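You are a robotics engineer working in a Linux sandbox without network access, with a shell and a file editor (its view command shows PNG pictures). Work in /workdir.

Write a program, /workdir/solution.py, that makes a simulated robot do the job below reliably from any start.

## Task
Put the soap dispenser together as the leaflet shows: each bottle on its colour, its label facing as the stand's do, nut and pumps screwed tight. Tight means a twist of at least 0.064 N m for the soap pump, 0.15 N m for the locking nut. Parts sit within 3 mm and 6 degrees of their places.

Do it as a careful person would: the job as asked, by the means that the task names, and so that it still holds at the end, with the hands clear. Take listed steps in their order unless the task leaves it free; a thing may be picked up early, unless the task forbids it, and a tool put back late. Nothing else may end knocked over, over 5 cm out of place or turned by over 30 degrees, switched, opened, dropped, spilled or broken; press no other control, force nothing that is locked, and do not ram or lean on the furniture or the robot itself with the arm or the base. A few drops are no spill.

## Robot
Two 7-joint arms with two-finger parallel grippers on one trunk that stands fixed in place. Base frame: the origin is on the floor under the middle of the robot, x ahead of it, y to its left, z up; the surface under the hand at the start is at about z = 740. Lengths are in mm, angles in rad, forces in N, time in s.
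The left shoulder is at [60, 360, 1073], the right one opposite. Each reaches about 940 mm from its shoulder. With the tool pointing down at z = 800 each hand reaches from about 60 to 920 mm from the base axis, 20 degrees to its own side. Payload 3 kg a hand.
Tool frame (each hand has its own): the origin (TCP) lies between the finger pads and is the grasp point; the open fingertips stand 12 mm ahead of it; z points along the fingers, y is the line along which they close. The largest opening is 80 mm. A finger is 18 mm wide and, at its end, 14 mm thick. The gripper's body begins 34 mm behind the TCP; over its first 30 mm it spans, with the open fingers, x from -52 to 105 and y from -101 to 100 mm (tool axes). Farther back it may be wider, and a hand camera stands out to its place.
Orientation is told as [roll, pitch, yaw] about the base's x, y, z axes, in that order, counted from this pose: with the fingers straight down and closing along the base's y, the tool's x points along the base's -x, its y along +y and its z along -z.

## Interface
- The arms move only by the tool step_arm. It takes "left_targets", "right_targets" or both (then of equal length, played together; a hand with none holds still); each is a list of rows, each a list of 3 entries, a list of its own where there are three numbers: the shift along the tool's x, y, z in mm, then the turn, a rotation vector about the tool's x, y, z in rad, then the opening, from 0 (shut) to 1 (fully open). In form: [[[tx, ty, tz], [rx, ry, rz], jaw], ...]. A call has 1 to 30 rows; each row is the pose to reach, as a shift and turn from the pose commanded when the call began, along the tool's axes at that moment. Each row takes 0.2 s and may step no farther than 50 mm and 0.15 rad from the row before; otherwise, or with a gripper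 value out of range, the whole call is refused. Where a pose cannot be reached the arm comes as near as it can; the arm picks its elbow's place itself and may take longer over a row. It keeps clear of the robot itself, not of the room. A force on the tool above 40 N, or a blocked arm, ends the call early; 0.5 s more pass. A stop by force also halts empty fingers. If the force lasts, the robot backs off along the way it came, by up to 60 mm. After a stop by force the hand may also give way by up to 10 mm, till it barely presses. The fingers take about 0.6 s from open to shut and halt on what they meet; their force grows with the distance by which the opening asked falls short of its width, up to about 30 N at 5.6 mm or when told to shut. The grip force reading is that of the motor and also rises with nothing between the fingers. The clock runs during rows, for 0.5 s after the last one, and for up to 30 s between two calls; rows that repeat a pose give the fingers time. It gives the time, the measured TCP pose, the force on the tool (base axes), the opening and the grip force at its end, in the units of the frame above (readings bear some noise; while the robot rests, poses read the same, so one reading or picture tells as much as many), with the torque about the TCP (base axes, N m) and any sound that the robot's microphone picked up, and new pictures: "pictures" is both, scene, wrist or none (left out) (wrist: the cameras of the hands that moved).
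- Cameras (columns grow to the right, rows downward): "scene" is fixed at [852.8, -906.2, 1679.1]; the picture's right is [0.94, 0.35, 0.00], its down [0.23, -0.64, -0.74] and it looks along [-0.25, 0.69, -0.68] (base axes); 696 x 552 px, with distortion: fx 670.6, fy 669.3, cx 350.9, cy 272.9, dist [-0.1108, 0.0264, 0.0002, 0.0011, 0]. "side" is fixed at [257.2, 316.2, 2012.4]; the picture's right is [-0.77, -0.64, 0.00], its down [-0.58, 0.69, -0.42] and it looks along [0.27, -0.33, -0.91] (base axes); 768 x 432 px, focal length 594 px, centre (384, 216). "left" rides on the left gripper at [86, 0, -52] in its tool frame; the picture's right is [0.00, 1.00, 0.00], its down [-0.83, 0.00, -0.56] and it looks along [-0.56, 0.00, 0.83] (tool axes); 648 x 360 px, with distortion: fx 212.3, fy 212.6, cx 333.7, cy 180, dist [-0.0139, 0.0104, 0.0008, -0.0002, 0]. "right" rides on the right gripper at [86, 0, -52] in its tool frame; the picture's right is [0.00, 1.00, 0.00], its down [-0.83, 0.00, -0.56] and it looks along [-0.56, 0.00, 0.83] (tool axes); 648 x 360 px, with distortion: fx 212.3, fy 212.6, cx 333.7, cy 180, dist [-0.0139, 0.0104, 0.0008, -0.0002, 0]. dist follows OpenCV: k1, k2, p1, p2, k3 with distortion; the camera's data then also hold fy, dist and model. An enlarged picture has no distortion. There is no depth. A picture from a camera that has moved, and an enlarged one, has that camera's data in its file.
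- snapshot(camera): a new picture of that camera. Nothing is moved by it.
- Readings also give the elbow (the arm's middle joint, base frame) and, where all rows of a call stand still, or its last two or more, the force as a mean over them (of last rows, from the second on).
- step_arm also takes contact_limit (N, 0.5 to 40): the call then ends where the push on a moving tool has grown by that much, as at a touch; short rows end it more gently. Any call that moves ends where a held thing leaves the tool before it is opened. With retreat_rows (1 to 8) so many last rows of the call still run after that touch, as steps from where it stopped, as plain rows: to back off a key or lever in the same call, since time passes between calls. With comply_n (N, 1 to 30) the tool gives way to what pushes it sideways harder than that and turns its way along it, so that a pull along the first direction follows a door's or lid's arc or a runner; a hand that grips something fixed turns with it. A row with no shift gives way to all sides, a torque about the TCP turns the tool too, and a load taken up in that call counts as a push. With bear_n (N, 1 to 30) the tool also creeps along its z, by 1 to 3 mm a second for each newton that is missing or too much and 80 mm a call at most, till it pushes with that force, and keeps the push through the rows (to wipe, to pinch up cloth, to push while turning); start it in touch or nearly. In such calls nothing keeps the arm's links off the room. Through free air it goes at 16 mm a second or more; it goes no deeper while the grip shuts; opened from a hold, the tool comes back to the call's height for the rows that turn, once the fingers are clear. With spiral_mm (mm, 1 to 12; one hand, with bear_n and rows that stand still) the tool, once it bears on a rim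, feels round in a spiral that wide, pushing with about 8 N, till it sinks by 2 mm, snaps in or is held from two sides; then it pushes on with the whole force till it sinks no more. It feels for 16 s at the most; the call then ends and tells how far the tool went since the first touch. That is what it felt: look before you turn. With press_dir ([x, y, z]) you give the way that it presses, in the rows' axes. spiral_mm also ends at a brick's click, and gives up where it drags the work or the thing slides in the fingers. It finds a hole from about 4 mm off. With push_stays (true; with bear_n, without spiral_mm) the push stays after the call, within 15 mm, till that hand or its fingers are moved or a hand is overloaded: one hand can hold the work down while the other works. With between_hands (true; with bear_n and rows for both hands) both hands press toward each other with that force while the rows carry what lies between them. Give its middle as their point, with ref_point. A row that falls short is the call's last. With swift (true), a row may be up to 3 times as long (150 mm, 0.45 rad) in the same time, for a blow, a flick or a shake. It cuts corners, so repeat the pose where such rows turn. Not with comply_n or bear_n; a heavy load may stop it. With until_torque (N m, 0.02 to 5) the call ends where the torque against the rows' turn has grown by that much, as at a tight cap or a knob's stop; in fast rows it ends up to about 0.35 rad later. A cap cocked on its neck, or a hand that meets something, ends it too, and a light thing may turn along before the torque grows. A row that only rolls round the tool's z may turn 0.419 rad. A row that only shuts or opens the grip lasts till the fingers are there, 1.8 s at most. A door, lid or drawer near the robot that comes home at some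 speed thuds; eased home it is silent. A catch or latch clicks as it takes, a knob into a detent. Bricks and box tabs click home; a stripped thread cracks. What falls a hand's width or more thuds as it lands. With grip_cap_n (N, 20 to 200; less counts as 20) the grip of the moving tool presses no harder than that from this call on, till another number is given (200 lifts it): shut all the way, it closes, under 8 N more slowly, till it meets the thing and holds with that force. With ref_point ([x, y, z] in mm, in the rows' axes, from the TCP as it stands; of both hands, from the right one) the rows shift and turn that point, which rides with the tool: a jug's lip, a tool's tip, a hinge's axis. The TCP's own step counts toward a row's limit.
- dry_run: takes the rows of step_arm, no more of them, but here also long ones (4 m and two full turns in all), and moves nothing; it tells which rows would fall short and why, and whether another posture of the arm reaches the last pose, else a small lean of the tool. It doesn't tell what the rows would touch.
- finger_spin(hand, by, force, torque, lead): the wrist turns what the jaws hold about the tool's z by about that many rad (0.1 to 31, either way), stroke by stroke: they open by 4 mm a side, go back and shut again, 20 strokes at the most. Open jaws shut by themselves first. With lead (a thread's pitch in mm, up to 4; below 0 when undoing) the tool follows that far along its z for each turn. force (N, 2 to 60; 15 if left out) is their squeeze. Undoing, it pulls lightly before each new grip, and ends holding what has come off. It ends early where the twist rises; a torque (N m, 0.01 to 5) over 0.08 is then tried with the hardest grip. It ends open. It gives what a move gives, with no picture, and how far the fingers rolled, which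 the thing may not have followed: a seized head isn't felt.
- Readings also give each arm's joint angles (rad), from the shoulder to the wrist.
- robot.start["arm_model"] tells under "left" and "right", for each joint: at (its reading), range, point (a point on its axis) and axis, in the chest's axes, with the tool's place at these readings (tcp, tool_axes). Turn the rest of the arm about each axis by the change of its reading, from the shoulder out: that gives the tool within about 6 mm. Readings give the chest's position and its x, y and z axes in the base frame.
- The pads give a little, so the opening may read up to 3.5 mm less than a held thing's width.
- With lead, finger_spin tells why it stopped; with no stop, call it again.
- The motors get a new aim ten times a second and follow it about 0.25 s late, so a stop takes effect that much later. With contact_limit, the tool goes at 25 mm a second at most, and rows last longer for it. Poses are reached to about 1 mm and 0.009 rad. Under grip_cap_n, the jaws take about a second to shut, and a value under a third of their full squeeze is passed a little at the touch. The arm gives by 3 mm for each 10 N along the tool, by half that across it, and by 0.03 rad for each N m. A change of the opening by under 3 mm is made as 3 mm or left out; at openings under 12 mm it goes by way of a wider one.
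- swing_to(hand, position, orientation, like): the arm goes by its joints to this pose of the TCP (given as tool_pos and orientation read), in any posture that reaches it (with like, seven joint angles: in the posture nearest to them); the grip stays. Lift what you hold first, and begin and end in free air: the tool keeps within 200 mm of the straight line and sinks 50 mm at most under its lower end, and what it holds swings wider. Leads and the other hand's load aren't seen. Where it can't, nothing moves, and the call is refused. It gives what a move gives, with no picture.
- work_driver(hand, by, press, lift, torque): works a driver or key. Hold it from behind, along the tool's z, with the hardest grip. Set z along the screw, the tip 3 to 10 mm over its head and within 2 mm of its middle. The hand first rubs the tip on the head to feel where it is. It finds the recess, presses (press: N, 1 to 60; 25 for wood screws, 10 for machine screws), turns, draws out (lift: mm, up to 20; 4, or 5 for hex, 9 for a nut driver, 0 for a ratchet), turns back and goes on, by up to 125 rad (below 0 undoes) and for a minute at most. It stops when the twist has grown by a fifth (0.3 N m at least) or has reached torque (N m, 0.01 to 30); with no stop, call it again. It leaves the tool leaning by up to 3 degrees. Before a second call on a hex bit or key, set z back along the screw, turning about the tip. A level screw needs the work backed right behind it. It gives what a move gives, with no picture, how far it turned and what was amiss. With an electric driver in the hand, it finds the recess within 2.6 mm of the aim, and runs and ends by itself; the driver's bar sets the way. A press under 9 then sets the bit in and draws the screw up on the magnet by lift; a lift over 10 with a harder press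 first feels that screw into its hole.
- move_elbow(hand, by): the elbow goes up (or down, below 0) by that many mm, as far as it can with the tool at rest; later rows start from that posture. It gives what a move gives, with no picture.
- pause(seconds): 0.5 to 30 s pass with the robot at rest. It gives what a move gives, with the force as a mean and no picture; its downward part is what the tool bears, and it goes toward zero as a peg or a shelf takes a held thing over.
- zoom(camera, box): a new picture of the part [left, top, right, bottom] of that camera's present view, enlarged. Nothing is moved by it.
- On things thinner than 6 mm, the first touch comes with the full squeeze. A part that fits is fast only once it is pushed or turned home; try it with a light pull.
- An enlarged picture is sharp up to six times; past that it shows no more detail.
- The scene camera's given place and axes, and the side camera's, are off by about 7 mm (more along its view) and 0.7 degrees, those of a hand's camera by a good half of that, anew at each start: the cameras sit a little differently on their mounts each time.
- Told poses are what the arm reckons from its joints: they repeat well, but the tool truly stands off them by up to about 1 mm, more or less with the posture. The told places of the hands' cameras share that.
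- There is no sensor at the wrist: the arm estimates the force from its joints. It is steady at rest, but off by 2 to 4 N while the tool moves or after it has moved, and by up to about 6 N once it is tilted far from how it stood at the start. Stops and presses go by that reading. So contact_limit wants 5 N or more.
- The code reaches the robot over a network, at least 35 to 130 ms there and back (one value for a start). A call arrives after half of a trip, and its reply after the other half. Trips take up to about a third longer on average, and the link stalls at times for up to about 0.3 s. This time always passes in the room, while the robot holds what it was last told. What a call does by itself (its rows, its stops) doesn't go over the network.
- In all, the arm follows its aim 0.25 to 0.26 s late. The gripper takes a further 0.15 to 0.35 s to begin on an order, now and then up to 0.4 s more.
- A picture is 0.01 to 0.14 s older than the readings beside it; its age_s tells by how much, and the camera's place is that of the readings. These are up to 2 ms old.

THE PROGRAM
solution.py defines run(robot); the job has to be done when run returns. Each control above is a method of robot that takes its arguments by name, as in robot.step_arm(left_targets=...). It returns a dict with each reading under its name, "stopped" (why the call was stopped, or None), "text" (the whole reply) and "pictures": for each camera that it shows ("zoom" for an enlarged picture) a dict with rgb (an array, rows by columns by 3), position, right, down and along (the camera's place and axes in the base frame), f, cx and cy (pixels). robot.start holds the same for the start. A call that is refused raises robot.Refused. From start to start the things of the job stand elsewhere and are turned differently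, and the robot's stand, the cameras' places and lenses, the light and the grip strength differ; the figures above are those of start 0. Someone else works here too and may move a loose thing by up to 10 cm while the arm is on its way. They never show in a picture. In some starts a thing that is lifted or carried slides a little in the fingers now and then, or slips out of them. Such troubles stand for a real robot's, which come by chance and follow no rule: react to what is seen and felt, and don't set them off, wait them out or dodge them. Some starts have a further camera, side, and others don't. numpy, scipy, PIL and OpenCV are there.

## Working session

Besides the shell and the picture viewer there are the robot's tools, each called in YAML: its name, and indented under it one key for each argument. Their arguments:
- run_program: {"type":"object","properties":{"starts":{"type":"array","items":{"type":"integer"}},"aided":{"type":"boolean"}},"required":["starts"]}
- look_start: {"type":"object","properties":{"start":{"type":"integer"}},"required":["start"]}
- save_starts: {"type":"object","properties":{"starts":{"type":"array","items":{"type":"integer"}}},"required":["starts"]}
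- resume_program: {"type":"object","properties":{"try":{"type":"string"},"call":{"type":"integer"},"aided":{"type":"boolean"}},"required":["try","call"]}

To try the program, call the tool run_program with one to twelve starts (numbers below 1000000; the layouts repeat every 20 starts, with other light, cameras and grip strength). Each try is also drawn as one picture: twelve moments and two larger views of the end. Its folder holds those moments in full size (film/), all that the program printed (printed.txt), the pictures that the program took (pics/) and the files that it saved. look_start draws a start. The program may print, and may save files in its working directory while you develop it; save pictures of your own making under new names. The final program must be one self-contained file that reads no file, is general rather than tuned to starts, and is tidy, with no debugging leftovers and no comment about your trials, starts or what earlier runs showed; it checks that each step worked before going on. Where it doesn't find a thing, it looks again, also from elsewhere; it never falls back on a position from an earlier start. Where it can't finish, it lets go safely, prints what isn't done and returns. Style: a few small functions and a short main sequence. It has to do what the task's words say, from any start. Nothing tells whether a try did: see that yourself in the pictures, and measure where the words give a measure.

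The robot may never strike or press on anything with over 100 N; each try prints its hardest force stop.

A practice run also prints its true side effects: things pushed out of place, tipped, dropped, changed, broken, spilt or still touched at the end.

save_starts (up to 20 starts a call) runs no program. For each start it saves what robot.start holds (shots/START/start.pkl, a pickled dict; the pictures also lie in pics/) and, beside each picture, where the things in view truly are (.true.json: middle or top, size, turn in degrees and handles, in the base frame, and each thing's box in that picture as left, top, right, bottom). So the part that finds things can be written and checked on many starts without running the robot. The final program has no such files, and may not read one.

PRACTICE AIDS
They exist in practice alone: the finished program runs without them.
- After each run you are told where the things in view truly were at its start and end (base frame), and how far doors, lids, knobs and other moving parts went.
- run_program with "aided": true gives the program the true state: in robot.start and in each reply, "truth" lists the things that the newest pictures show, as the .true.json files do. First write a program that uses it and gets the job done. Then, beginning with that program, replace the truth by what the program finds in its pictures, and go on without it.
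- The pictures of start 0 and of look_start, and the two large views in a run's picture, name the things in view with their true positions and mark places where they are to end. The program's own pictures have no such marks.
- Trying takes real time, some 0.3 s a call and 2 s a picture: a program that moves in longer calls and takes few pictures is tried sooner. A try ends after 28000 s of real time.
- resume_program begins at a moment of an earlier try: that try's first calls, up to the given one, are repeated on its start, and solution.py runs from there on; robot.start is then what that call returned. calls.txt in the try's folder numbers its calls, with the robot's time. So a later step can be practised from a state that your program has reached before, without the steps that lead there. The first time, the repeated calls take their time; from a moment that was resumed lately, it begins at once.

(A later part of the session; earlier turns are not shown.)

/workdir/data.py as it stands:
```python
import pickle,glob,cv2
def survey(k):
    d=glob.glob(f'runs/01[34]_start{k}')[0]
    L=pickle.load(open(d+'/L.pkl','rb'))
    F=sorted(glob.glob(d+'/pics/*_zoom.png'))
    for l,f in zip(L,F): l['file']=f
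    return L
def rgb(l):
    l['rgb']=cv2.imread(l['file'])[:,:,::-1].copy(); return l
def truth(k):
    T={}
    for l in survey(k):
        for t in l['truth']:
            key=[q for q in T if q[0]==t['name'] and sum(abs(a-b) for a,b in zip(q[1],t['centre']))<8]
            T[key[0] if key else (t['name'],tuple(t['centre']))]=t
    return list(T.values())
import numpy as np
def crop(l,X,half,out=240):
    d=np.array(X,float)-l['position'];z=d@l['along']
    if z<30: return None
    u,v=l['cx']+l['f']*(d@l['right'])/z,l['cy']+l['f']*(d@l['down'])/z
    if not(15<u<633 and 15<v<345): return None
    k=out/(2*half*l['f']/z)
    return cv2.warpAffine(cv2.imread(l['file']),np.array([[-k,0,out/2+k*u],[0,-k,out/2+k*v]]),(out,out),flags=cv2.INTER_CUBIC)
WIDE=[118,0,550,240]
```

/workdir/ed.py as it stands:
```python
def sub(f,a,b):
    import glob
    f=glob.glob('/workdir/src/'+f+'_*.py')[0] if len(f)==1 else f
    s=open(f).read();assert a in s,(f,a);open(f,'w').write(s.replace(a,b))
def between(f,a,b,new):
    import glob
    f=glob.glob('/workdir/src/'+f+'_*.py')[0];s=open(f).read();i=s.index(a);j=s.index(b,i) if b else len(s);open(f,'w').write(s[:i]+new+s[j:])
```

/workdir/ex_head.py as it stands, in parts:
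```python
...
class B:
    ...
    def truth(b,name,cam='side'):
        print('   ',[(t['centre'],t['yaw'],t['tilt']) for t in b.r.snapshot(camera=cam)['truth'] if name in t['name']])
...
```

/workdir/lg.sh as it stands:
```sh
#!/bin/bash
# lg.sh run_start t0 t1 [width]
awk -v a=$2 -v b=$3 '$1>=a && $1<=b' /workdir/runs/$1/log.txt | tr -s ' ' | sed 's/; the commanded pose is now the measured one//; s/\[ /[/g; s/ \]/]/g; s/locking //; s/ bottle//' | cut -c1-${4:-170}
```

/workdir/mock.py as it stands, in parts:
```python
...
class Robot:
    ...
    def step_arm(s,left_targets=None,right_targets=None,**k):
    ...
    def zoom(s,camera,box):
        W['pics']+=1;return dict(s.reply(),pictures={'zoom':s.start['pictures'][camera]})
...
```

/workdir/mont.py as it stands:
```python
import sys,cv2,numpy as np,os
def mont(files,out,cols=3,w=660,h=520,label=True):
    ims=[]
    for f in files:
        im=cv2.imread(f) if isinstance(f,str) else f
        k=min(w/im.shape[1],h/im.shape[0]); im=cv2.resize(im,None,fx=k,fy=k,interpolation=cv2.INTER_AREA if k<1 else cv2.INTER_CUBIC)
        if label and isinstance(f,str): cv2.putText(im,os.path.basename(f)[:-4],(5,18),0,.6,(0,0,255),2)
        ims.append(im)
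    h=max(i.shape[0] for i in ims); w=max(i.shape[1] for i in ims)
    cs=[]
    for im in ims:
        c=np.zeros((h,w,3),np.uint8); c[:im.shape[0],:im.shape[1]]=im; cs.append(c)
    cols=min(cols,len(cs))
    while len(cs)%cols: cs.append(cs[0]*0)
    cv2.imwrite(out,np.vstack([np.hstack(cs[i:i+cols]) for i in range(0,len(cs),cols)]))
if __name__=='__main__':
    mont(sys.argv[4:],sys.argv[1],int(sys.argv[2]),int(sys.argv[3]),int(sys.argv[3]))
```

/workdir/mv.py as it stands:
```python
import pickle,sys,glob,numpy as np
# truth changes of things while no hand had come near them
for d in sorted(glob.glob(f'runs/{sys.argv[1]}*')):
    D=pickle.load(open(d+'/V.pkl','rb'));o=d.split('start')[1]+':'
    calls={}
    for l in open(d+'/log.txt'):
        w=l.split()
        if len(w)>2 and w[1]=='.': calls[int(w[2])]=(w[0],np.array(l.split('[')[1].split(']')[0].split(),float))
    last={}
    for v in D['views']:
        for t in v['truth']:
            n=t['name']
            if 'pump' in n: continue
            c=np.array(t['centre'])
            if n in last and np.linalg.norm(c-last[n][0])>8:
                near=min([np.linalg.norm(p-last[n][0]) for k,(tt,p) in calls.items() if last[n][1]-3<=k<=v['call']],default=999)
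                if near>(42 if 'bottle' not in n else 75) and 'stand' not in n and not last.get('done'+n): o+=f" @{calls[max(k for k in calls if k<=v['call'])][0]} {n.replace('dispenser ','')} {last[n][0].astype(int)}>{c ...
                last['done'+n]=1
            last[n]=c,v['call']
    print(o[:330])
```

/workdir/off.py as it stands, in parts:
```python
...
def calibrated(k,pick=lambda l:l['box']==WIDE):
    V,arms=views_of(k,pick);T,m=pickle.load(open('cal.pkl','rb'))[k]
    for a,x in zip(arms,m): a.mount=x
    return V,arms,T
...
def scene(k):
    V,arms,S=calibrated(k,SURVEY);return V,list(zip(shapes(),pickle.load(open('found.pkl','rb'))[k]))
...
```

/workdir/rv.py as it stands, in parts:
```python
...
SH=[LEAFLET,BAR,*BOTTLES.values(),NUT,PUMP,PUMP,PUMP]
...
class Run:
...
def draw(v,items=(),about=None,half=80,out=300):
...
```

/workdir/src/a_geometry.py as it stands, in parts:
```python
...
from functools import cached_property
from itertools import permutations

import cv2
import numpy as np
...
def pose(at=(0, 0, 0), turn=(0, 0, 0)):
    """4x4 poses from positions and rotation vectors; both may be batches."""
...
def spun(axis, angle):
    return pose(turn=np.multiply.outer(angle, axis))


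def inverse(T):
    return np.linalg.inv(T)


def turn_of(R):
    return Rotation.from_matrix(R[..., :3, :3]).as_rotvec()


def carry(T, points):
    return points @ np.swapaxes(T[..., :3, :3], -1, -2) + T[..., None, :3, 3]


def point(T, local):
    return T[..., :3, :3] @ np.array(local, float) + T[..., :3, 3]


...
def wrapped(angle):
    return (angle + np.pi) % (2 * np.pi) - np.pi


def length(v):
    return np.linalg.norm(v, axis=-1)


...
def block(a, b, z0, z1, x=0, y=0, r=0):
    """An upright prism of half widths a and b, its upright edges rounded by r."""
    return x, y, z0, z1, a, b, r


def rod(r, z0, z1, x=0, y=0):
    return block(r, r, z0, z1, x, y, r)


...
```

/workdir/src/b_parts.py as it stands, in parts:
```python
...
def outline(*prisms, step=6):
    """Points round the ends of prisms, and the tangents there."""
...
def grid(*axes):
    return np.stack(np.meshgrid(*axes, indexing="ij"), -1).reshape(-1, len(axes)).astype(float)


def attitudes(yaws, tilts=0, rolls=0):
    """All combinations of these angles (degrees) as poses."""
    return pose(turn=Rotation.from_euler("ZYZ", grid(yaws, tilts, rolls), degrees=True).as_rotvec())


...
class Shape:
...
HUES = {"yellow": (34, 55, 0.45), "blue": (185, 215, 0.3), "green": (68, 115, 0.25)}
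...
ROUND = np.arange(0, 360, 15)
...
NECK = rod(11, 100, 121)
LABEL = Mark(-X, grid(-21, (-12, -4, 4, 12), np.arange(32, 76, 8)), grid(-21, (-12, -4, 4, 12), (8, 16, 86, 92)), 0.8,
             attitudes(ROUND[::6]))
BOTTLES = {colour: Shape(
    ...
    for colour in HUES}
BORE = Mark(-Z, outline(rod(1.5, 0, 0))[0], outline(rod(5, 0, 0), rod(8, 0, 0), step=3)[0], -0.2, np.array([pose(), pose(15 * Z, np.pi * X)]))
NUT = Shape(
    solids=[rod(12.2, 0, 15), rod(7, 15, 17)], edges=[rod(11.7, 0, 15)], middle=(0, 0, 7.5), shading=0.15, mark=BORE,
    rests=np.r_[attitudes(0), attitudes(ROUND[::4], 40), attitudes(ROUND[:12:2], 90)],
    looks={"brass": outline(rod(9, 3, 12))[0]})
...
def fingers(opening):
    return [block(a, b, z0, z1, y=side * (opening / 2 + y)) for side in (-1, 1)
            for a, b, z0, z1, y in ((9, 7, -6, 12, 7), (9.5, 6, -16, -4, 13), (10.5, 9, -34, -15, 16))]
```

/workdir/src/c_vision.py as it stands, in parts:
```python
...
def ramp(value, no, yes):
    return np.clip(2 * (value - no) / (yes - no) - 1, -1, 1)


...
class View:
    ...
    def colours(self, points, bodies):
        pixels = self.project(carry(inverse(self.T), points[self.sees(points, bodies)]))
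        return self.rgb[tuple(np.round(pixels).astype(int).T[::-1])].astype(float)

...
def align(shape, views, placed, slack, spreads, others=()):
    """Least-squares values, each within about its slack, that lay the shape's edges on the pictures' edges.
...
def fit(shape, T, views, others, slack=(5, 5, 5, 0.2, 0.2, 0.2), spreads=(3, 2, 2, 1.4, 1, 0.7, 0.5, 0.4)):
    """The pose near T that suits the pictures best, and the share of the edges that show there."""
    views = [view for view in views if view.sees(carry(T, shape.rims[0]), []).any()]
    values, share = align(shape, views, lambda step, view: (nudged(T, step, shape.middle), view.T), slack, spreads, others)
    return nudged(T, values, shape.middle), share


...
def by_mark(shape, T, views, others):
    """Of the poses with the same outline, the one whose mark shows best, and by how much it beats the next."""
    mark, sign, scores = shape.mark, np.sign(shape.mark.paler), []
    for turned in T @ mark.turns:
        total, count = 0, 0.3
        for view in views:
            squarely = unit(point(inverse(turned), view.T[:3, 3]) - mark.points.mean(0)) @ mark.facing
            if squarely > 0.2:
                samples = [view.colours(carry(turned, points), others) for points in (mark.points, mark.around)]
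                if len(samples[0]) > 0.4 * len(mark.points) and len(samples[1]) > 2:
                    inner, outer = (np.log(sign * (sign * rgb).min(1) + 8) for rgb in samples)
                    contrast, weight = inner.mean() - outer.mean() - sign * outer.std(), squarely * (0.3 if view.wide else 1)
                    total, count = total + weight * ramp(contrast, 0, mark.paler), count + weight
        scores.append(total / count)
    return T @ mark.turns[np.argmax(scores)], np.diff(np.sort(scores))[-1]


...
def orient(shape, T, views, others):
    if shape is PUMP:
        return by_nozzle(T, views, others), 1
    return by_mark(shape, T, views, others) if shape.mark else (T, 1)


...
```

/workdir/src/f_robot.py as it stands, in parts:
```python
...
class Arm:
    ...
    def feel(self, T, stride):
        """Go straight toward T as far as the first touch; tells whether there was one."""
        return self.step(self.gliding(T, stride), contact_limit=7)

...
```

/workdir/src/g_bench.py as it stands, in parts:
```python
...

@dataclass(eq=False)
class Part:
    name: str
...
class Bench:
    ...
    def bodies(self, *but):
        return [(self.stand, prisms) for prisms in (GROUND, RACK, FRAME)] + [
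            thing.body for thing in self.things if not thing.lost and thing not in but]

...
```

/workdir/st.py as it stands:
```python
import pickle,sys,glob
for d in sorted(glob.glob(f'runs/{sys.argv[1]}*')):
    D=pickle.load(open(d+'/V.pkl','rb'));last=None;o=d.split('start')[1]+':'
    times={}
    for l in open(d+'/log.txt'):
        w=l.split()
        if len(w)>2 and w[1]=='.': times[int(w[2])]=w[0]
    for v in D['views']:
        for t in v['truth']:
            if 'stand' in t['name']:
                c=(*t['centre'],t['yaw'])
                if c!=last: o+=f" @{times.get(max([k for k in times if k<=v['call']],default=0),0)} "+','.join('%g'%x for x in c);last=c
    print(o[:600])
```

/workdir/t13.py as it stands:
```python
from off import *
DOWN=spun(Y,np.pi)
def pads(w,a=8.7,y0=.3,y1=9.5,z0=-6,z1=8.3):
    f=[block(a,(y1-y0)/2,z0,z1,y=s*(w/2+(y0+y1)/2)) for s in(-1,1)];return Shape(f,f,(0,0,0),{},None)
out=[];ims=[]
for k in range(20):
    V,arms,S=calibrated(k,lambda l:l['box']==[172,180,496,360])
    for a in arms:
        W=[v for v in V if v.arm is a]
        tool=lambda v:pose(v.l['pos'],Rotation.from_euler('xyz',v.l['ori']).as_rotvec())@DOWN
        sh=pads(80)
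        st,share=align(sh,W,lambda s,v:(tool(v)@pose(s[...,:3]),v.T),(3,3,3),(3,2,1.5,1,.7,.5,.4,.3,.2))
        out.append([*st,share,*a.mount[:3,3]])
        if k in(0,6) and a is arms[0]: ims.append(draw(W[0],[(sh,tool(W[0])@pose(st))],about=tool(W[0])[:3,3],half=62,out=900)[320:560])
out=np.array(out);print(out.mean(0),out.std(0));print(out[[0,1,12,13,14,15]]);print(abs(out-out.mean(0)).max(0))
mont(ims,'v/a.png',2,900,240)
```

```bash
cd /workdir && (./lg.sh 019_start25 262 272 200;./lg.sh 019_start25 308 316 200; ./lg.sh 019_start25 343 350 200; ./lg.sh 019_start25 379 388 200 )| sed 's/step_ //; s/contact_limit/CL/'; sed -n '195,203p' runs/019_start25/calls.txt | cut -c1-200
```

```text
262 . 193 r swing 0 [624.6 166.5 948.7] e [1.2 -1. 0.7] F [0.5 0.4 0.1] Tz 0.05 w 51.1 j7 -2.3
262 refit close_in blue v [95] share 0.61 [623.7 167.8 802.3] tilt0 yaw89 d[-0.3 0.3 1.7] r[-0.1 -0.3 -0.2] TRUE [623.0, 168.0, 811.0] y-1 t0
265 . 195 r 6 [622.8 167.5 891.6] e [-0.1 -0.4 0.3] F [0.5 -0.2 0.3] Tz 0.2 w 51.1 j7 -2.3
265 refit close_in blue v [95, 96] share 0.62 [623.7 167.9 802.2] tilt0 yaw89 d[-0. 0.1 -0.1] r[-0. -0.1 0.] TRUE [623.0, 168.0, 811.0] y-1 t0
266 . 197 r 1 [623. 167.4 891.6] e [0.2 -0.6 0.3] F [0.5 -0.2 0.4] Tz 0.22 w 51.1 j7 -2.3
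268 . 198 r 10 CL [623. 167.9 846.5] e [0.2 -0.1 0.3] F [0.1 1.5 -1.] Tz 0.17 w 51.1 j7 -2.3
270 . 199 r 1 [622.9 168. 846.8] e [0.1 0. 0.6] F [-0.2 1. -0.6] Tz 0.03 w 41.1 j7 -2.3
271 . 200 r 4 [622.8 167.8 889.8] e [-0. -0.2 -1.4] F [0.4 0.1 -0.5] Tz 0.07 w 30.0 j7 -2.3 stopped in row 4 (right hand): the held thing left the tool
271 MISHAP stopped in row 4 (right hand): the held thing left the tool
272 . 201 r 1 [623. 167.8 889.4] e [0.2 0. -0.4] F [0.2 0.1 -1.] Tz 0.04 w 0.0 j7 -2.3
309 . 225 l 6 [621. 166.6 889.6] e [-0.7 0. -0.5] F [1.4 1.5 0.9] Tz -0.05 w 51.1 j7 0.4
309 refit close_in blue v [107, 108] share 0.61 [622. 166.4 801.1] tilt0 yaw90 d[0. -0.2 -0.] r[-0.1 0.1 -0.1] TRUE [622.0, 167.0, 811.0] y0 t0
310 . 227 l 1 [621.1 166.5 889.6] e [-0.7 0. -0.5] F [1.7 1.6 0.7] Tz -0.05 w 51.1 j7 0.4
313 . 228 l 10 CL [621.4 166.5 845.2] e [-0.4 0. 0.2] F [-0.2 -1.5 0.] Tz 0.01 w 51.1 j7 0.4
314 . 229 l 1 [621.5 166.6 845.4] e [-0.3 0.1 0.4] F [0.3 -1.6 -0.8] Tz 0.06 w 42.2 j7 0.4
315 . 230 l 3 [621.5 166.4 890.3] e [-0.3 -0.1 0.3] F [0.8 0.9 0.6] Tz 0.01 w 31.8 j7 0.4 stopped in row 3 (left hand): the held thing left the tool
315 MISHAP stopped in row 3 (left hand): the held thing left the tool
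316 . 231 l 1 [621.4 166.4 890.1] e [-0.1 0. -0.2] F [0.5 0.8 0.7] Tz 0.01 w 0.0 j7 0.4
343 . 253 l 4 [622. 166.3 912.2] e [-0. -0.4 -0.2] F [-1.8 -0.4 2.5] Tz -0.02 w 31.1 j7 -1.4
343 refit close_in blue v [119, 120] share 0.55 [622.8 167. 801.3] tilt1 yaw92 d[-0. -0. -0.1] r[0. -0.2 0.6] TRUE [621.0, 167.0, 811.0] y0 t0
344 . 255 l 1 [621.8 166.4 912.1] e [-0. -0.3 -0.3] F [-0.7 -0.4 0.8] Tz 0.02 w 31.1 j7 -1.3
346 . 256 l 10 CL [622.1 166.4 867.3] e [0.3 -0.3 -0.] F [-0.2 -0.6 2.] Tz 0.05 w 31.1 j7 -1.3
348 . 257 l 1 [622. 166.5 867.2] e [0.2 -0.2 -0.1] F [-0.2 -0.6 2.1] Tz 0.06 w 20.7 j7 -1.3
349 . 258 l 3 [621.5 166.7 912.5] e [-0.3 0. 0.2] F [-0.5 -0.8 -0.8] Tz -0.03 w 0.0 j7 -1.3 stopped in row 3 (left hand): the held thing left the tool
349 MISHAP stopped in row 3 (left hand): the held thing left the tool
350 . 259 l 1 [621.5 166.6 912.4] e [0. -0.1 -0.1] F [-0.4 -0.9 -0.9] Tz -0.03 w 0.0 j7 -1.3
380 . 281 l 4 [624.3 167.5 911.8] e [-0.1 0.2 -0.2] F [0.4 -0.4 -0.2] Tz -0.01 w 31.1 j7 -0.4
380 refit close_in blue v [131, 132] share 0.58 [624.1 167.6 800.8] tilt1 yaw93 d[0.1 -0.2 -0.1] r[0. 0. 0.2] TRUE [624.0, 168.0, 811.0] y3 t0
381 . 283 l 1 [624.5 167.4 912.2] e [-0. 0.3 0.2] F [0.7 -0.9 -0.4] Tz 0.09 w 31.1 j7 -0.3
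383 . 284 l 10 CL [625. 167.1 866.8] e [0.5 0. -0.] F [-0.8 -0.7 0.5] Tz 0.09 w 31.1 j7 -0.3
384 . 285 l 1 [625. 167. 866.6] e [0.5 -0.1 -0.2] F [-0.4 0.6 0.8] Tz 0.12 w 20.4 j7 -0.3
386 . 286 l 3 [624.7 166.7 912.] e [0.2 -0.4 0.2] F [0.2 -0.1 0.3] Tz -0.02 w 20.4 j7 -0.3
387 . 287 l 5 [624.2 167.3 1050.9] e [-0.3 0.2 -0.2] F [0.6 0.6 1.] Tz -0.01 w 0.0 j7 -0.3 heard: thud stopped in row 5 (left hand): the held thing left the tool
387 MISHAP stopped in row 5 (left hand): the held thing left the tool
388 . 288 l 1 [624.3 167.2 1050.8] e [0.1 -0.1 -0.1] F [0.3 0.6 1.3] Tz -0.02 w 0.0 j7 -0.3
195 264.6 s step_arm
196 264.7 s zoom
197 265.6 s step_arm
198 268.2 s step_arm
199 269.7 s step_arm
200 270.9 s step_arm
201 271.7 s step_arm
202 272.9 s step_arm
203 274.4 s step_arm
```

```bash
cd /workdir && cat mock.py; python3 - <<'E'
from rv import *
R=Run('019_start27');i=R.n-1
for sh,(T,l) in zip(SH,R.D['views'][i]['things']): print(point(T,sh.middle),T[:3,2],l)
seen=set()
for v in R.D['views'][-10:]:
    for t in v['truth']:
        k=(t['name'],tuple(t['centre']))
        if k not in seen and ('pump' in t['name'] or 'nut' in t['name']): print(k);seen.add(k)
E
```

```text
"""kinematic mock: perfect perception, tests planning logic"""
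import os
os.environ['OPENBLAS_NUM_THREADS']='1'
import time,sys,pickle,glob,traceback
for f in sorted(glob.glob('src/[a-h]_*.py')): exec(compile(open(f).read(),f,'exec'))
np.set_printoptions(suppress=True,linewidth=200,precision=1)
F=pickle.load(open('found.pkl','rb'));W={}
class Robot:
    class Refused(Exception): pass
    def __init__(s,k):
        s.start=pickle.load(open(f'shots/{k}/start.pkl','rb'));s.t=0
        s.ch={n:Chain(s.start['arm_model'][n],pose(s.start['chest position'])) for n in('left','right')}
        s.q={n:np.array(s.start[n+'_joint angles']) for n in s.ch};s.w={n:80 for n in s.ch};s.tz=0
    def reply(s,stopped=None):
        r=dict(stopped=stopped,text='',time_s=s.t)
        for n in s.ch:
            T=s.ch[n].forward(s.q[n][None])[0][0]
            r.update({n+'_tool_pos':T[:3,3],n+'_orientation':Rotation.from_matrix((T@DOWN)[:3,:3]).as_euler('xyz'),n+'_joint angles':s.q[n],n+'_grip_width':s.w[n],n+'_torque':[0,0,s.tz],n+'_contact_force':[0,0,0]})
        return r
    def swing_to(s,hand,position,orientation,like):
        b=W['b'];a=b.arms[hand=='right']
        q,room=s.ch[hand].follow(np.array([like]),(pose(position,Rotation.from_euler('xyz',orientation).as_rotvec())@DOWN)[None],20)
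        if room[0]<0: raise s.Refused('reach')
        T=s.ch[hand].forward(np.linspace(s.q[hand],q[0],30))[0];P=T[:,:3,3]
        r=risk(*a.balls(T),b.bodies(*[W.get('p')]*bool(a.load))+b.arms[hand=='left'].bodies()).max()
        u=unit(P[-1]-P[0]);dev=length(np.cross(P-P[0],u)).max();sink=min(P[0,2],P[-1,2])-P[:,2].min()
        if r>20 or dev>200 or sink>50: W['o']+=f' SWING(r{r:.0f},d{dev:.0f},s{sink:.0f})'
        s.q[hand]=q[0];s.t+=3;return s.reply()
    def step_arm(s,left_targets=None,right_targets=None,**k):
        n='left' if left_targets else 'right';rows=left_targets or right_targets;T0=s.ch[n].forward(s.q[n][None])[0][0];s.t+=.7
        assert len(rows)<=30
        if 'contact_limit' in k and s.w[n] and rows[0][2]==0: rows=rows[:-1] or rows
        for sh,tu,j in rows:
            T=T0@pose(sh,tu);q,room=s.ch[n].follow(s.q[n][None],T[None],5);s.q[n]=q[0];s.t+=.2
            w=j*80 or W['w'];s.t+=1.*(w!=s.w[n]);s.w[n]=w
            if j: s.tz=0
            if len(rows)==1 and abs(tu[2]-.06)<1e-6: s.tz=.4
        if room[0]<-.01: W['o']+=f' SHORT({-room[0]*300:.0f})'
        return s.reply()
    def zoom(s,camera,box):
        W['pics']+=1;return dict(s.reply(),pictures={'zoom':s.start['pictures'][camera]})
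def stock(s):
    W['b']=s;L=W['L'];s.stand=L[0].copy();s.stand[2,3]=BOARD
    for t,T in zip(s.things,L[1:]): t.T=s.grounded(t.shape,T);t.lost=False
    list(s.survey());return PLACES
Bench.take_stock=stock
def align(shape,views,placed,slack,*a): return np.zeros(len(slack)),.6
def fit(shape,T,*a): return T,.6
def orient(shape,T,*a): return T,1
def spot(s,t,*a): t.lost=False;W['o']+=' SEARCH';return True
Bench.spot=spot
_take,_screw,_withdraw=take,screw,withdraw
def take(b,p,arm,g,*a):
    W.update(w=g.width,p=p);W['o']+=f' {p.name.replace("locking ","")[:2]}:{arm.name[0]}{g.width:.0f}/{np.degrees(np.arccos(-(p.T@g.taking)[2,2].clip(-1,1))):.0f}'+'*'*int(g.off[0]!=0);return _take(b,p,arm,g,*a)
def screw(b,p):
    seat=p.seat
    W.update(w=THREADS[p.shape].width,seat=seat[2,3]+THREADS[p.shape].height,end=seat);W['o']+='|';return _screw(b,p)
def withdraw(b,p,*a):
    p.T=W.pop('end') if 'end' in W else b.grounded(p.shape,p.T);return _withdraw(b,p,*a)
_mi=Mishap.__init__
def mi(s,*a): _mi(s,*a);W['o']+=f' MISHAP({a[0][:40]})'
Mishap.__init__=mi
def one(k):
    W.update(o=f'{k}',L=F[k%20],pics=0);r=Robot(k%20);t=time.time()
    if k>=20:
        rg=np.random.default_rng(k);W['L']=[pose([rg.choice([655,705,755])-F[k%20][0][0,3],rg.choice([-90,-40,10,60,110])-F[k%20][0][1,3],0])@T for T in F[k%20]];W['o']+=str(W['L'][0][:2,3])
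    globals()['print']=lambda *a: W.update(o=W['o']+' '+a[0][:100]*('assembled' not in a[0]))
    try: run(r)
    except Exception: W['o']+=traceback.format_exc()[-700:]
    sys.stdout.write(W['o']+f' sim{r.t:.0f} pics{W["pics"]} cpu{time.time()-t:.0f}\n');sys.stdout.flush()
if __name__=='__main__':
    from multiprocessing import Pool
    Pool(2).map(one,[int(a) for a in sys.argv[1:]] or range(20),1)
[854.84 110.25 755.92] [0.5  0.   0.87] False
[718.82 110.06 865.75] [-0.01  0.    1.  ] False
[706.21 173.09 811.93] [-0.   -0.04  1.  ] False
[705.56 110.88 811.92] [-0.  0.  1.] False
[705.52  47.73 811.98] [ 0. -0.  1.] False
[ 389.98 -208.63  749.23] [ 0.01  0.   -1.  ] True
[504.04  25.72 755.5 ] [0.45 0.89 0.05] False
[ 722.14 -162.49  765.73] [-0.97  0.23 -0.  ] False
[771.79 -83.95 839.22] [-0.    0.02  1.  ] False
('soap pump', (763.0, -29.0, 764.0))
('soap pump', (490.0, 3.0, 753.0))
('soap pump', (747.0, -171.0, 764.0))
('locking nut', (389.0, -209.0, 748.0))
```

```bash
cd /workdir
cat > solution.py <<'E'
import numpy as np
def run(robot):
    def go(name,dz=0,a=0,w=0,n=1,**k):
        r=robot.step_arm(left_targets=[[[0,0,dz*i/n],[0,0,a*i/n],w/80] for i in range(1,n+1)],**k)
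        t=robot.zoom(camera='left',box=[200,100,460,340])['truth']
        print(name,r['left_tool_pos'][2],'yaw%.2f'%r['left_orientation'][2],'Fz',r['left_contact_force'][2],'T',r['left_torque'][2],'w',r['left_grip_width'],r['left_finger_force'],bool(r['stopped']),[(x['centre'][2],x['yaw']) for x in t if ('pump' in x['name'] and x['centre'][2]>830 and x['centre'][1]>100) or 'yellow' in x['name']])
    go('start',w=44)
    go('shut')
    for i in range(3): go('up',-1.5)
    go('down',4.5,n=2)
    for i in range(4): go('ccw',a=-.08)
    for i in range(4): go('up',-1.5)
    go('down',6,n=2)
    go('cw',a=.8,n=2)
    for i in range(3): go('up',-1.2)
    for i in range(6): go('ccw',a=-.2)
    for i in range(2): go('up',-1.5)
E
```

```text
(no output)
```

resume_program:
  try: "019_start21"
  call: 593
  aided: true

```text
start 21: the program ran to its end; ended at 842 s after 54 calls; force stops 0; side effects: wj pump is still touched; picture: runs/020_start21/film.png
truly, at the start (base frame, mm): yellow dispenser bottle middle [754.0, 143.0, 811.0], turned 128.0 degrees; blue dispenser bottle middle [696.0, 482.0, 761.0], turned -168.0 degrees; green dispenser bottle middle [875.0, 344.0, 763.0], turned -107.0 degrees; locking bar middle [535.0, 110.0, 758.0], turned -90.0 degrees; soap pump middle [762.0, -188.0, 764.0], turned -160.0 degrees; soap pump middle [617.0, -182.0, 764.0], turned -119.0 degrees; soap pump middle [400.0, -48.0, 753.0], turned 35.0 degrees; locking nut middle [482.0, -172.0, 759.0], turned -168.0 degrees; dispenser stand middle [655.0, 110.0, 813.0], turned -90.0 degrees; dispenser work board middle [625.0, 110.0, 784.0], turned -90.0 degrees; soap dispenser leaflet middle [895.0, 110.0, 873.0], turned -90.0 degrees
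truly, at the end (base frame, mm): yellow dispenser bottle middle [655.0, 171.0, 821.0], turned -92.0 degrees; blue dispenser bottle middle [654.0, 108.0, 821.0], turned -91.0 degrees; green dispenser bottle middle [653.0, 46.0, 821.0], turned -91.0 degrees; locking bar middle [655.0, 109.0, 857.0], turned -90.0 degrees; soap pump middle [762.0, -187.0, 764.0], turned -161.0 degrees; soap pump middle [617.0, -182.0, 764.0], turned -119.0 degrees; soap pump middle [658.0, 170.0, 863.0], turned 68.0 degrees; locking nut middle [653.0, -9.0, 873.0], turned -168.0 degrees; dispenser stand middle [654.0, 109.0, 813.0], turned -91.0 degrees; dispenser work board middle [625.0, 110.0, 784.0], turned -90.0 degrees; soap dispenser leaflet middle [895.0, 110.0, 873.0], turned -90.0 degrees
truly, parts that move: iron heat dial turns from 0 (shut) to 270 (open) degrees: 0 at the start, 0 to 0 on the way, 0 at the end
start 887.3 yaw-0.40 Fz 2.7 T 0.15 w 44.1 0.0 False [(821.0, -91.0), (856.0, 27.0)]
shut 887.3 yaw-0.41 Fz 1.7 T 0.14 w 29.6 20.0 False [(822.0, -91.0), (856.0, 27.0)]
up 887.7 yaw-0.41 Fz 0.5 T 0.11 w 29.6 19.9 False [(822.0, -91.0), (857.0, 27.0)]
up 890.2 yaw-0.41 Fz 0.6 T -0.03 w 29.6 20.1 False [(821.0, -91.0), (860.0, 27.0)]
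up 891.7 yaw-0.41 Fz -0.1 T -0.06 w 29.6 19.9 False [(821.0, -91.0), (860.0, 27.0)]
down 887.3 yaw-0.41 Fz 1.3 T 0.1 w 29.6 19.7 False [(821.0, -91.0), (856.0, 27.0)]
ccw 887.1 yaw-0.33 Fz 1.6 T 0.09 w 29.6 19.6 False [(821.0, -91.0), (856.0, 31.0)]
ccw 887.1 yaw-0.25 Fz 1.7 T 0.05 w 29.6 20.2 False [(821.0, -91.0), (856.0, 36.0)]
ccw 887.1 yaw-0.16 Fz 1.9 T 0.08 w 29.6 19.9 False [(821.0, -91.0), (856.0, 41.0)]
ccw 887.1 yaw-0.09 Fz 0.9 T 0.01 w 29.6 20.2 False [(821.0, -91.0), (856.0, 45.0)]
up 888.2 yaw-0.09 Fz 0.6 T -0.06 w 29.6 19.7 False [(821.0, -91.0), (857.0, 45.0)]
up 890.3 yaw-0.09 Fz -0.5 T -0.11 w 29.6 20.1 False [(821.0, -91.0), (859.0, 45.0)]
up 891.1 yaw-0.09 Fz -1.0 T -0.1 w 29.6 19.9 False [(821.0, -91.0), (860.0, 45.0)]
up 893.2 yaw-0.09 Fz -1.3 T -0.21 w 29.6 20.4 False [(821.0, -91.0), (862.0, 45.0)]
down 887.3 yaw-0.09 Fz 1.3 T 0.08 w 29.6 20.2 False [(822.0, -91.0), (856.0, 45.0)]
cw 887.0 yaw-0.88 Fz 1.0 T 0.07 w 29.6 19.8 False [(822.0, -92.0), (856.0, -1.0)]
up 887.4 yaw-0.88 Fz -1.0 T 0.06 w 29.6 20.2 False [(822.0, -92.0), (856.0, -1.0)]
up 887.6 yaw-0.88 Fz -3.9 T 0.07 w 29.6 20.6 False [(822.0, -92.0), (856.0, -1.0)]
up 887.7 yaw-0.88 Fz -6.8 T 0.07 w 29.6 19.7 False [(822.0, -92.0), (856.0, -1.0)]
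ccw 887.7 yaw-0.68 Fz -9.1 T -0.01 w 29.6 20.1 False [(822.0, -92.0), (857.0, 11.0)]
ccw 887.8 yaw-0.48 Fz -8.1 T 0.14 w 29.6 19.5 False [(822.0, -92.0), (857.0, 22.0)]
ccw 887.9 yaw-0.28 Fz -8.9 T 0.1 w 29.6 20.3 False [(822.0, -92.0), (857.0, 34.0)]
ccw 889.6 yaw-0.09 Fz 0.5 T 0.06 w 29.6 19.8 False [(821.0, -92.0), (858.0, 45.0)]
ccw 890.8 yaw0.11 Fz 0.6 T 0.02 w 29.6 19.8 False [(821.0, -92.0), (860.0, 56.0)]
ccw 890.8 yaw0.31 Fz 0.6 T 0.05 w 29.6 20.0 False [(821.0, -92.0), (860.0, 68.0)]
up 891.9 yaw0.31 Fz 0.1 T 0.0 w 29.6 19.9 False [(821.0, -92.0), (861.0, 68.0)]
up 894.0 yaw0.31 Fz -1.1 T -0.06 w 29.6 19.1 False [(821.0, -92.0), (863.0, 68.0)]
```

```bash
cd /workdir
cat > t17.py <<'E'
from rv import *
import re
# all orient cases of bottles with truth
def true_pose(t): return pose(t['centre'])@spun(Z,np.radians(t['yaw']+90))@pose([0,0,-60.5])
def front():
  for d in sorted(glob.glob('runs/01[59]*')):
    R=Run(d[5:]);seen=set()
    for i,v in enumerate(R.D['views']):
        for t in v['truth']:
            for j,c in enumerate(HUES):
                if c in t['name'] and t['tilt']<6 and abs(t['centre'][2]-821)<2 and not v['wide'] and v['load'] is None and abs(v['position'][0]+200-t['centre'][0])<12 and abs(v['position'][1]-t['centre'][1])<12 and (c,round(t['yaw']/90)) not in seen:
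                    seen.add((c,round(t['yaw']/90)));yield d,R,i,j+2,true_pose(t),t['yaw']
if __name__=='__main__':
    ims=[]
    for d,R,i,j,T,y in front():
        a=draw(R[i],[],about=point(T,(0,0,60)),half=55,out=170)[:,25:145].copy();cv2.putText(a,f'{d[-2:]} {y:.0f}',(2,12),0,.4,(0,0,255));ims.append(a)
    ims+=[ims[0]*0]*(-len(ims)%11)
    cv2.imwrite('v/a.png',np.vstack([np.hstack(ims[k:k+11]) for k in range(0,len(ims),11)]))
E
python3 t17.py
```

```text
(no output)
```

View /workdir/v/a.png

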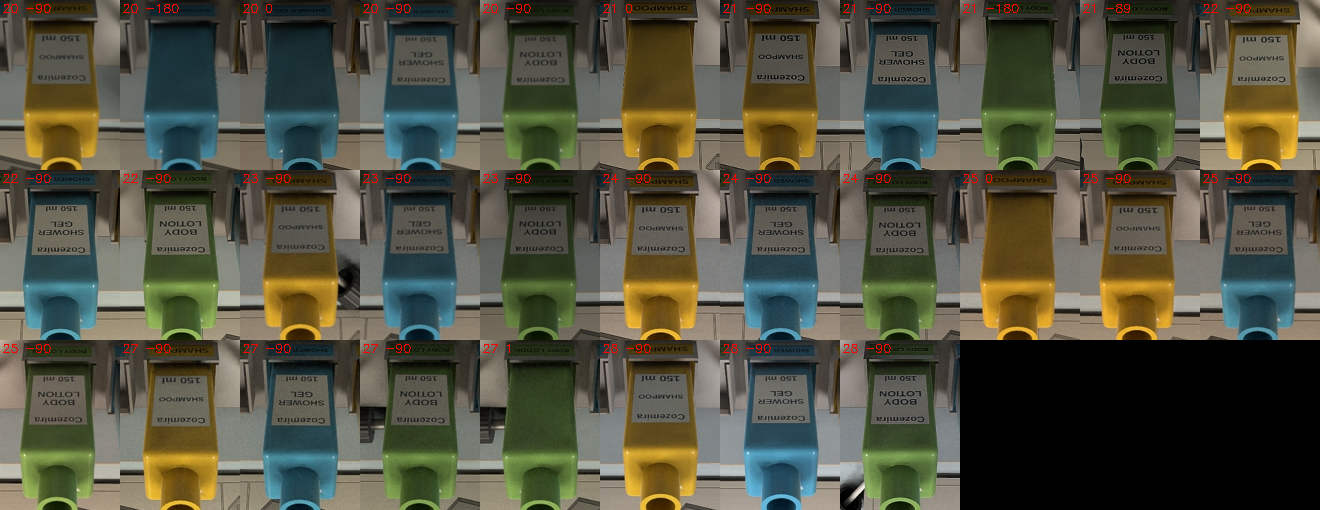

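```bash
cd /workdir && cat ed.py && python3 - <<'E'
from ed import *
between('b','@dataclass\nclass Mark:','@dataclass(eq=False)\nclass Shape','''def darkness(rgb):
    return -np.log(rgb.max(1) + 8)


def greyness(rgb):
    return -np.log(np.ptp(np.log(rgb + 8), axis=1) + 0.1)


@dataclass
class Mark:
    """What tells apart the attitudes in which a part has the same outline."""
    facing: np.ndarray
    points: np.ndarray
    around: np.ndarray
    tone: Callable          # what the points have more of than their surroundings
    contrast: float         # and by how much
    turns: np.ndarray


''')
sub('b','''LABEL = Mark(-X, grid(-21, (-12, -4, 4, 12), np.arange(32, 76, 8)), grid(-21, (-12, -4, 4, 12), (8, 16, 86, 92)), 0.8,
             attitudes(ROUND[::6]))''','''LABEL = Mark(-X, grid(-21, (-12, -4, 4, 12), np.arange(32, 76, 8)), grid(-21, (-12, -4, 4, 12), (8, 16, 85, 91)),
             greyness, 0.7, attitudes(ROUND[::6]))''')
sub('b','''step=3)[0], -0.2, np.array([pose(), pose(15 * Z, np.pi * X)]))''','''step=3)[0],
            darkness, 0.2, np.array([pose(), pose(15 * Z, np.pi * X)]))''')
sub('b','edges=[rod(11.7, 0, 15)]','edges=[rod(12.1, 0, 15)]')
sub('a','from itertools import permutations\n','from itertools import permutations\nfrom typing import Callable\n')
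sub('c','mark, sign, scores = shape.mark, np.sign(shape.mark.paler), []','mark, scores = shape.mark, []')
sub('c','''                samples = [view.colours(carry(turned, points), others) for points in (mark.points, mark.around)]
                if len(samples[0]) > 0.4 * len(mark.points) and len(samples[1]) > 2:
                    inner, outer = (np.log(sign * (sign * rgb).min(1) + 8) for rgb in samples)
                    contrast, weight = inner.mean() - outer.mean() - sign * outer.std(), squarely * (0.3 if view.wide else 1)
                    total, count = total + weight * ramp(contrast, 0, mark.paler), count + weight''',
'''                inner, outer = (mark.tone(view.colours(carry(turned, points), others)) for points in (mark.points, mark.around))
                if len(inner) > 0.4 * len(mark.points) and len(outer) > 2:
                    contrast, weight = np.median(inner) - np.percentile(outer, 75), squarely * (0.3 if view.wide else 1)
                    total, count = total + weight * ramp(contrast, 0, mark.contrast), count + weight''')
E
cat > t18.py <<'E'
from t17 import *
for d,R,i,j,T,y in front():
    T2,s=by_mark(SH[j],T,[R[i]],R.bodies(i,j));print(f"{y:.0f}:{'ok' if T2[:3,0]@T[:3,0]>.9 else 'no'}{s:.2f}",end=' ')
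print()
E
python3 t18.py; cat t14.py | tail -20; cat t3.py
```

```text
def sub(f,a,b):
    import glob
    f=glob.glob('/workdir/src/'+f+'_*.py')[0] if len(f)==1 else f
    s=open(f).read();assert a in s,(f,a);open(f,'w').write(s.replace(a,b))
def between(f,a,b,new):
    import glob
    f=glob.glob('/workdir/src/'+f+'_*.py')[0];s=open(f).read();i=s.index(a);j=s.index(b,i) if b else len(s);open(f,'w').write(s[:i]+new+s[j:])
-90:ok0.69 -180:ok0.00 0:ok0.00 -90:ok0.68 -90:ok0.68 0:ok0.00 -90:ok0.69 -90:ok0.69 -180:ok0.00 -89:ok0.69 -90:ok0.69 -90:ok0.69 -90:ok0.69 -90:ok0.68 -90:ok0.68 -90:ok0.68 -90:ok0.68 -90:ok0.68 -90:ok0.68 0:ok0.00 -90:ok0.68 -90:ok0.69 -90:ok0.68 -90:ok0.69 -90:ok0.69 -90:ok0.69 1:ok0.00 -90:ok0.68 -90:ok0.68 -90:ok0.68 
    sh=replace(BOTTLES['blue'],edges=edges);E=[]
    for v,c in data:
        tool,held=v.d['tool'],v.d['load']
        st,share=align(sh,[v],lambda s,v:(tool@pose(s[...,:3],s[...,3:])@held,v.T),(1.5,.5,1.5,.01,.08,.01),(4,3,2,2,1.4,1,.7,.5,.4))
        T=tool@pose(st[:3],st[3:])@held;E.append([*(point(T,(0,0,60.2))-c)@tool[:3,:3],share])
    print(name,np.mean(E,0),np.std(E,0))
if __name__=='__main__':
  for a,top,r in((21,98,3),(21,100,3),(21,96,3),(21,98,1),(21,98,5),(21.4,98,3),(20.6,98,3)): ev((a,top,r),[block(a,a,.5,top,r=r),NECK,rod(8,121,121)])
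  for n,i,t in((11,8,120),(10.5,8,121),(11.5,8,121)): ev((n,i,t),[block(21,21,.5,98,r=3),rod(n,100,t),rod(i,t,t)])
  ev('noneck',[block(21,21,.5,98,r=3)])
  N={'015_start0':[(123,124),(127,128),(129,130),(131,132)],'015_start6':[(161,162),(165,166),(167,168),(169,170)],'015_start7':[(67,68),(74,75),(80,81),(88,89),(92,93),(96,97)]}
  o=[]
  for r,l in N.items():
    R=Run(r)
    for p in l:
        T=R.things(p[1]+1)[5]
        if T[2,2]<0: T=T@BORE.turns[1]
        T2,s=orient(NUT,T,[R[i] for i in p],R.bodies(p[1],5));o.append(round(float(s*np.sign(T2[2,2])),2))
  print(o)
  cv2.imwrite('o.png',np.vstack([np.hstack([draw(v,[(BOTTLES['blue'],pose(c-60.2*Z))],out=640) for v,c in data[k:k+2]]) for k in(9,14)]))
from off import *
def one(k):
    V,arms=views_of(k,SURVEY);t=time.time();TR=truth(k);out=f'{k} '
    ev=Evidence(V[:1],[]);S=guesses(STAND,ev,grid(np.arange(400,950,4),np.arange(-400,400,4),762),2)[0]
    S,sh=calibrate(S,[v for v in V if v.wide],arms)
    B=[(S,STAND.solids)];items=[('',STAND,S,0)]
    def spots(z,st=7): return carry(S,grid(np.arange(-430,300,st),np.arange(-560,560,st),z))
    Z3=np.arange(-2,100,9)
    for n,shape,sp in [('leaf',LEAFLET,carry(S,grid(np.arange(130,260,8),np.arange(-200,200,20),2))),('bar',BAR,spots(15,4))]+[(c,s,spots([10,21,39,50],10)) for c,s in BOTTLES.items()]+[('nut',NUT,spots(Z3[:4]))]+[('pump',PUMP,spots(Z3[1:],9))]*3:
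        T,sc=find(shape,V,sp,B);B.append((T,shape.solids));items.append((n,shape,T,sc))
    R=[]
    for i,(n,shape,T,sc) in enumerate(items):
        T,sure=orient(shape,T,V,B[:i]+B[i+1:]);R.append(T)
        if i<3: continue
        c=point(T,{'nut':(0,0,8.5),'pump':(-3.5,0,58)}.get(n,(0,0,60.5)))
        tr=min([x for x in TR if n in x['name']],key=lambda x:length(c-x['centre']));TR.remove(tr);e=length(c-tr['centre']);dt=np.degrees(np.arccos(T[2,2]))-tr['tilt']
        dy=np.degrees(wrapped(turn_of(T)[2]-np.radians(tr['yaw']+90)))*(n in HUES and tr['tilt']<9)
        out+=f'|{n[:2]} {e:.0f}'+f' s{sure:.1f}'*(n!='pump')+(f' TILT{dt:.0f}' if abs(dt)>4 else '')+f' YAW{dy:.0f}'*int(abs(dy)>4)+('!!! ' if e>6 else '')
    print(out,round(time.time()-t),flush=True)
    return R
if __name__=='__main__':
    from multiprocessing import Pool
    K=[int(a) for a in sys.argv[1:]] or range(20)
    R=Pool(2).map(one,K,1)
    if len(K)==20: pickle.dump(R,open('found.pkl','wb'))
```

```bash
cd /workdir && cp found.pkl found0.pkl && cat > t19.py <<'E'
from off import *
def one(k):
    V,items=scene(k);TR=truth(k);o=f'{k}'
    B=[(T,s.solids) for s,T in items]
    for i in (3,4,5,6):
        sh,T=items[i];T2,s=orient(sh,T,V,B[:i]+B[i+1:]);n=['yellow','blue','green','nut'][i-3]
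        tr=[x for x in TR if n in x['name']][0]
        same=length(turn_of(inverse(T)@T2))<.1
        dy=np.degrees(wrapped(turn_of(T2)[2]-np.radians(tr['yaw']+90)))*(i<6 and tr['tilt']<9)
        o+=f" {n[0]}{s:.1f}"+'*'*int(not same)+f'YAW{dy:.0f}'*int(abs(dy)>5)+('' if i==6 or tr['tilt']<9 else 'udsd'[0 if -T2[2,0]>.7 else 1 if T2[2,0]>.7 else 2])+'FLIP'*int(i==6 and abs(np.degrees(np.arccos(T2[2,2]))-tr['tilt'])>20)
    return o
from multiprocessing import Pool
print(' | '.join(Pool(2).map(one,range(20),1)))
E
python3 t19.py; python3 t13.py
```

```text
0 y1.0 b0.5s g0.9 n1.0 | 1 y0.0YAW-90 b0.0s g0.8u n1.0 | 2 y1.6 b0.4u g0.7 n0.9 | 3 y1.6 b0.7 g0.8 n1.0 | 4 y0.7 b0.8 g0.5 n0.9 | 5 y0.9s b0.9 g0.8 n1.0 | 6 y1.4 b0.7s g0.7 n0.7 | 7 y1.3 b0.9 g0.8 n1.0 | 8 y1.5 b0.8 g1.0 n0.9 | 9 y0.9u b0.6 g0.8 n0.2 | 10 y0.7 b0.6 g0.8 n0.8 | 11 y1.4 b0.7s g0.3 n0.9 | 12 y1.3 b0.8 g0.6 n0.9 | 13 y0.8s b0.7 g0.4 n1.0 | 14 y1.2 b0.7 g0.0YAW-91 n1.0 | 15 y0.9 b0.8 g0.8*s n0.9 | 16 y0.7d b0.2 g0.4 n1.0 | 17 y1.1 b0.7 g0.8 n1.0 | 18 y1.3 b1.2 g0.8 n1.0 | 19 y0.9u b1.4 g1.2 n0.9FLIP
[-0.06 -0.08  0.41  0.43 -0.    0.26  0.59] [0.38 0.41 0.6  0.02 2.71 2.67 5.51]
[[ 0.33  0.17  0.83  0.44  0.22  1.52  1.23]
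 [ 0.36  0.08  0.16  0.44  0.51 -0.04 10.29]
 [-0.21 -0.41  0.14  0.46  0.27  3.01 -0.32]
 [-0.81  0.35  0.51  0.42  1.58  2.98  0.77]
 [-0.51 -0.33 -0.12  0.39 -4.49 -4.5  -2.78]
 [-0.27  0.27  0.77  0.43 -0.91  3.18 -8.67]]
[ 0.76  1.01  1.39  0.1   6.86  6.67 12.82]
```

View /workdir/v/a.png

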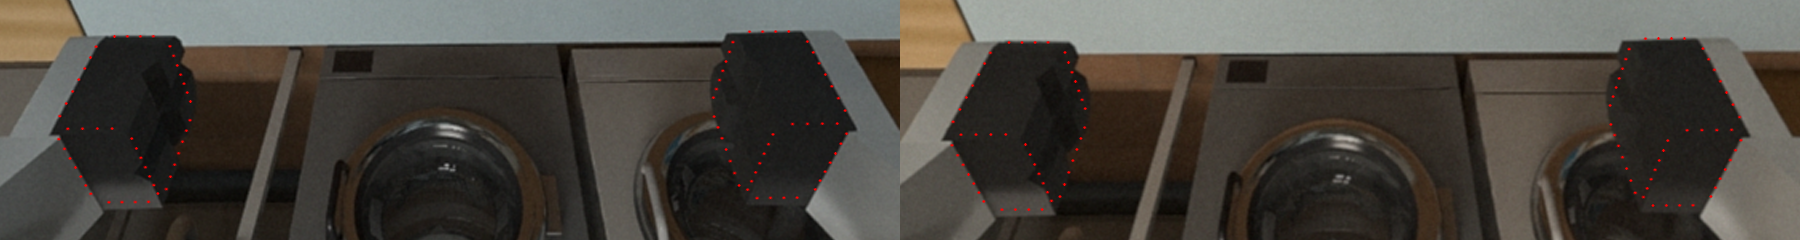

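```bash
cd /workdir && cat > t20.py <<'E'
from off import *
DOWN=spun(Y,np.pi)
def pads(w,a=8.7,y0=.3,y1=9.5,z0=-6,z1=8.3):
    f=[block(a,(y1-y0)/2,z0,z1,y=s*(w/2+(y0+y1)/2)) for s in(-1,1)];return Shape(f,f,(0,0,0),{},None)
D=[]
for k in range(0,20,2):
    V,arms,S=calibrated(k,lambda l:l['box']==[172,180,496,360])
    D+=[[v for v in V if v.arm is a] for a in arms]
tool=lambda v:pose(v.l['pos'],Rotation.from_euler('xyz',v.l['ori']).as_rotvec())@DOWN
print([v.l['station'] for v in D[0]], np.std([(inverse(tool(v))@v.told)[:3,3] for v in D[0]],0))
def ev(**k):
    sh=pads(80,**k)
    E=np.array([[np.r_[align(sh,[v],lambda s,v:(tool(v)@pose(s[...,:3]),v.T),(3,3,3),(3,2,1.5,1,.7,.5,.4,.3,.2))] for v in W] for W in D])
    print(k,'mean',E.mean((0,1)),'within',E.std(1,ddof=1).mean(0),'between',E.mean(1).std(0))
ev();ev(y1=10);ev(y1=10,y0=0);ev(y1=10,y0=-.3,z1=8.7);ev(y1=9.5,y0=-.3,z0=-6.5);ev(y1=9.7,y0=0,z0=-6.5,a=9.2)
E
python3 t20.py
```

```text
[2, 3, 5] [0.11 0.02 0.12]
{} mean [-0.02  0.    0.42  0.43] within [0.27 0.17 0.21 0.03] between [0.41 0.33 0.45 0.01]
{'y1': 10} mean [-0.65  0.01  0.94  0.41] within [0.27 0.17 0.24 0.02] between [0.41 0.34 0.45 0.02]
{'y1': 10, 'y0': 0} mean [-0.59  0.02  0.94  0.39] within [0.27 0.19 0.25 0.01] between [0.41 0.34 0.46 0.02]
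{'y1': 10, 'y0': -0.3, 'z1': 8.7} mean [-0.83  0.01  0.84  0.39] within [0.25 0.18 0.23 0.02] between [0.42 0.34 0.45 0.02]
{'y1': 9.5, 'y0': -0.3, 'z0': -6.5} mean [-0.04  0.02  0.75  0.41] within [0.24 0.21 0.24 0.04] between [0.42 0.34 0.45 0.01]
{'y1': 9.7, 'y0': 0, 'z0': -6.5, 'a': 9.2} mean [-0.91  0.01  1.05  0.42] within [0.24 0.2  0.21 0.03] between [0.42 0.33 0.46 0.01]
```

```bash
cd /workdir && python3 - <<'E'
from rv import *
R=Run('019_start21');ims=[]
for i in (169,171,175):
    v=R[i];c=np.array([t['centre'] for t in v.d['truth'] if 'nut' in t['name']][0])
    T,s=fit(NUT,pose(c-8.5*Z),[v],[],(3,3,.1,.01,.01,.01));print(point(T,(0,0,8.5))-c,s)
    ims.append(draw(v,[(NUT,T)],about=c,half=19,out=420))
mont(ims,'v/a.png',3,420,420)
E
```

```text
[-0.1   0.34  0.01] 0.6563121726452082
[ 1.15  1.59 -0.05] 0.6038134297208502
[-0.45  1.01  0.02] 0.6741137353484207
```

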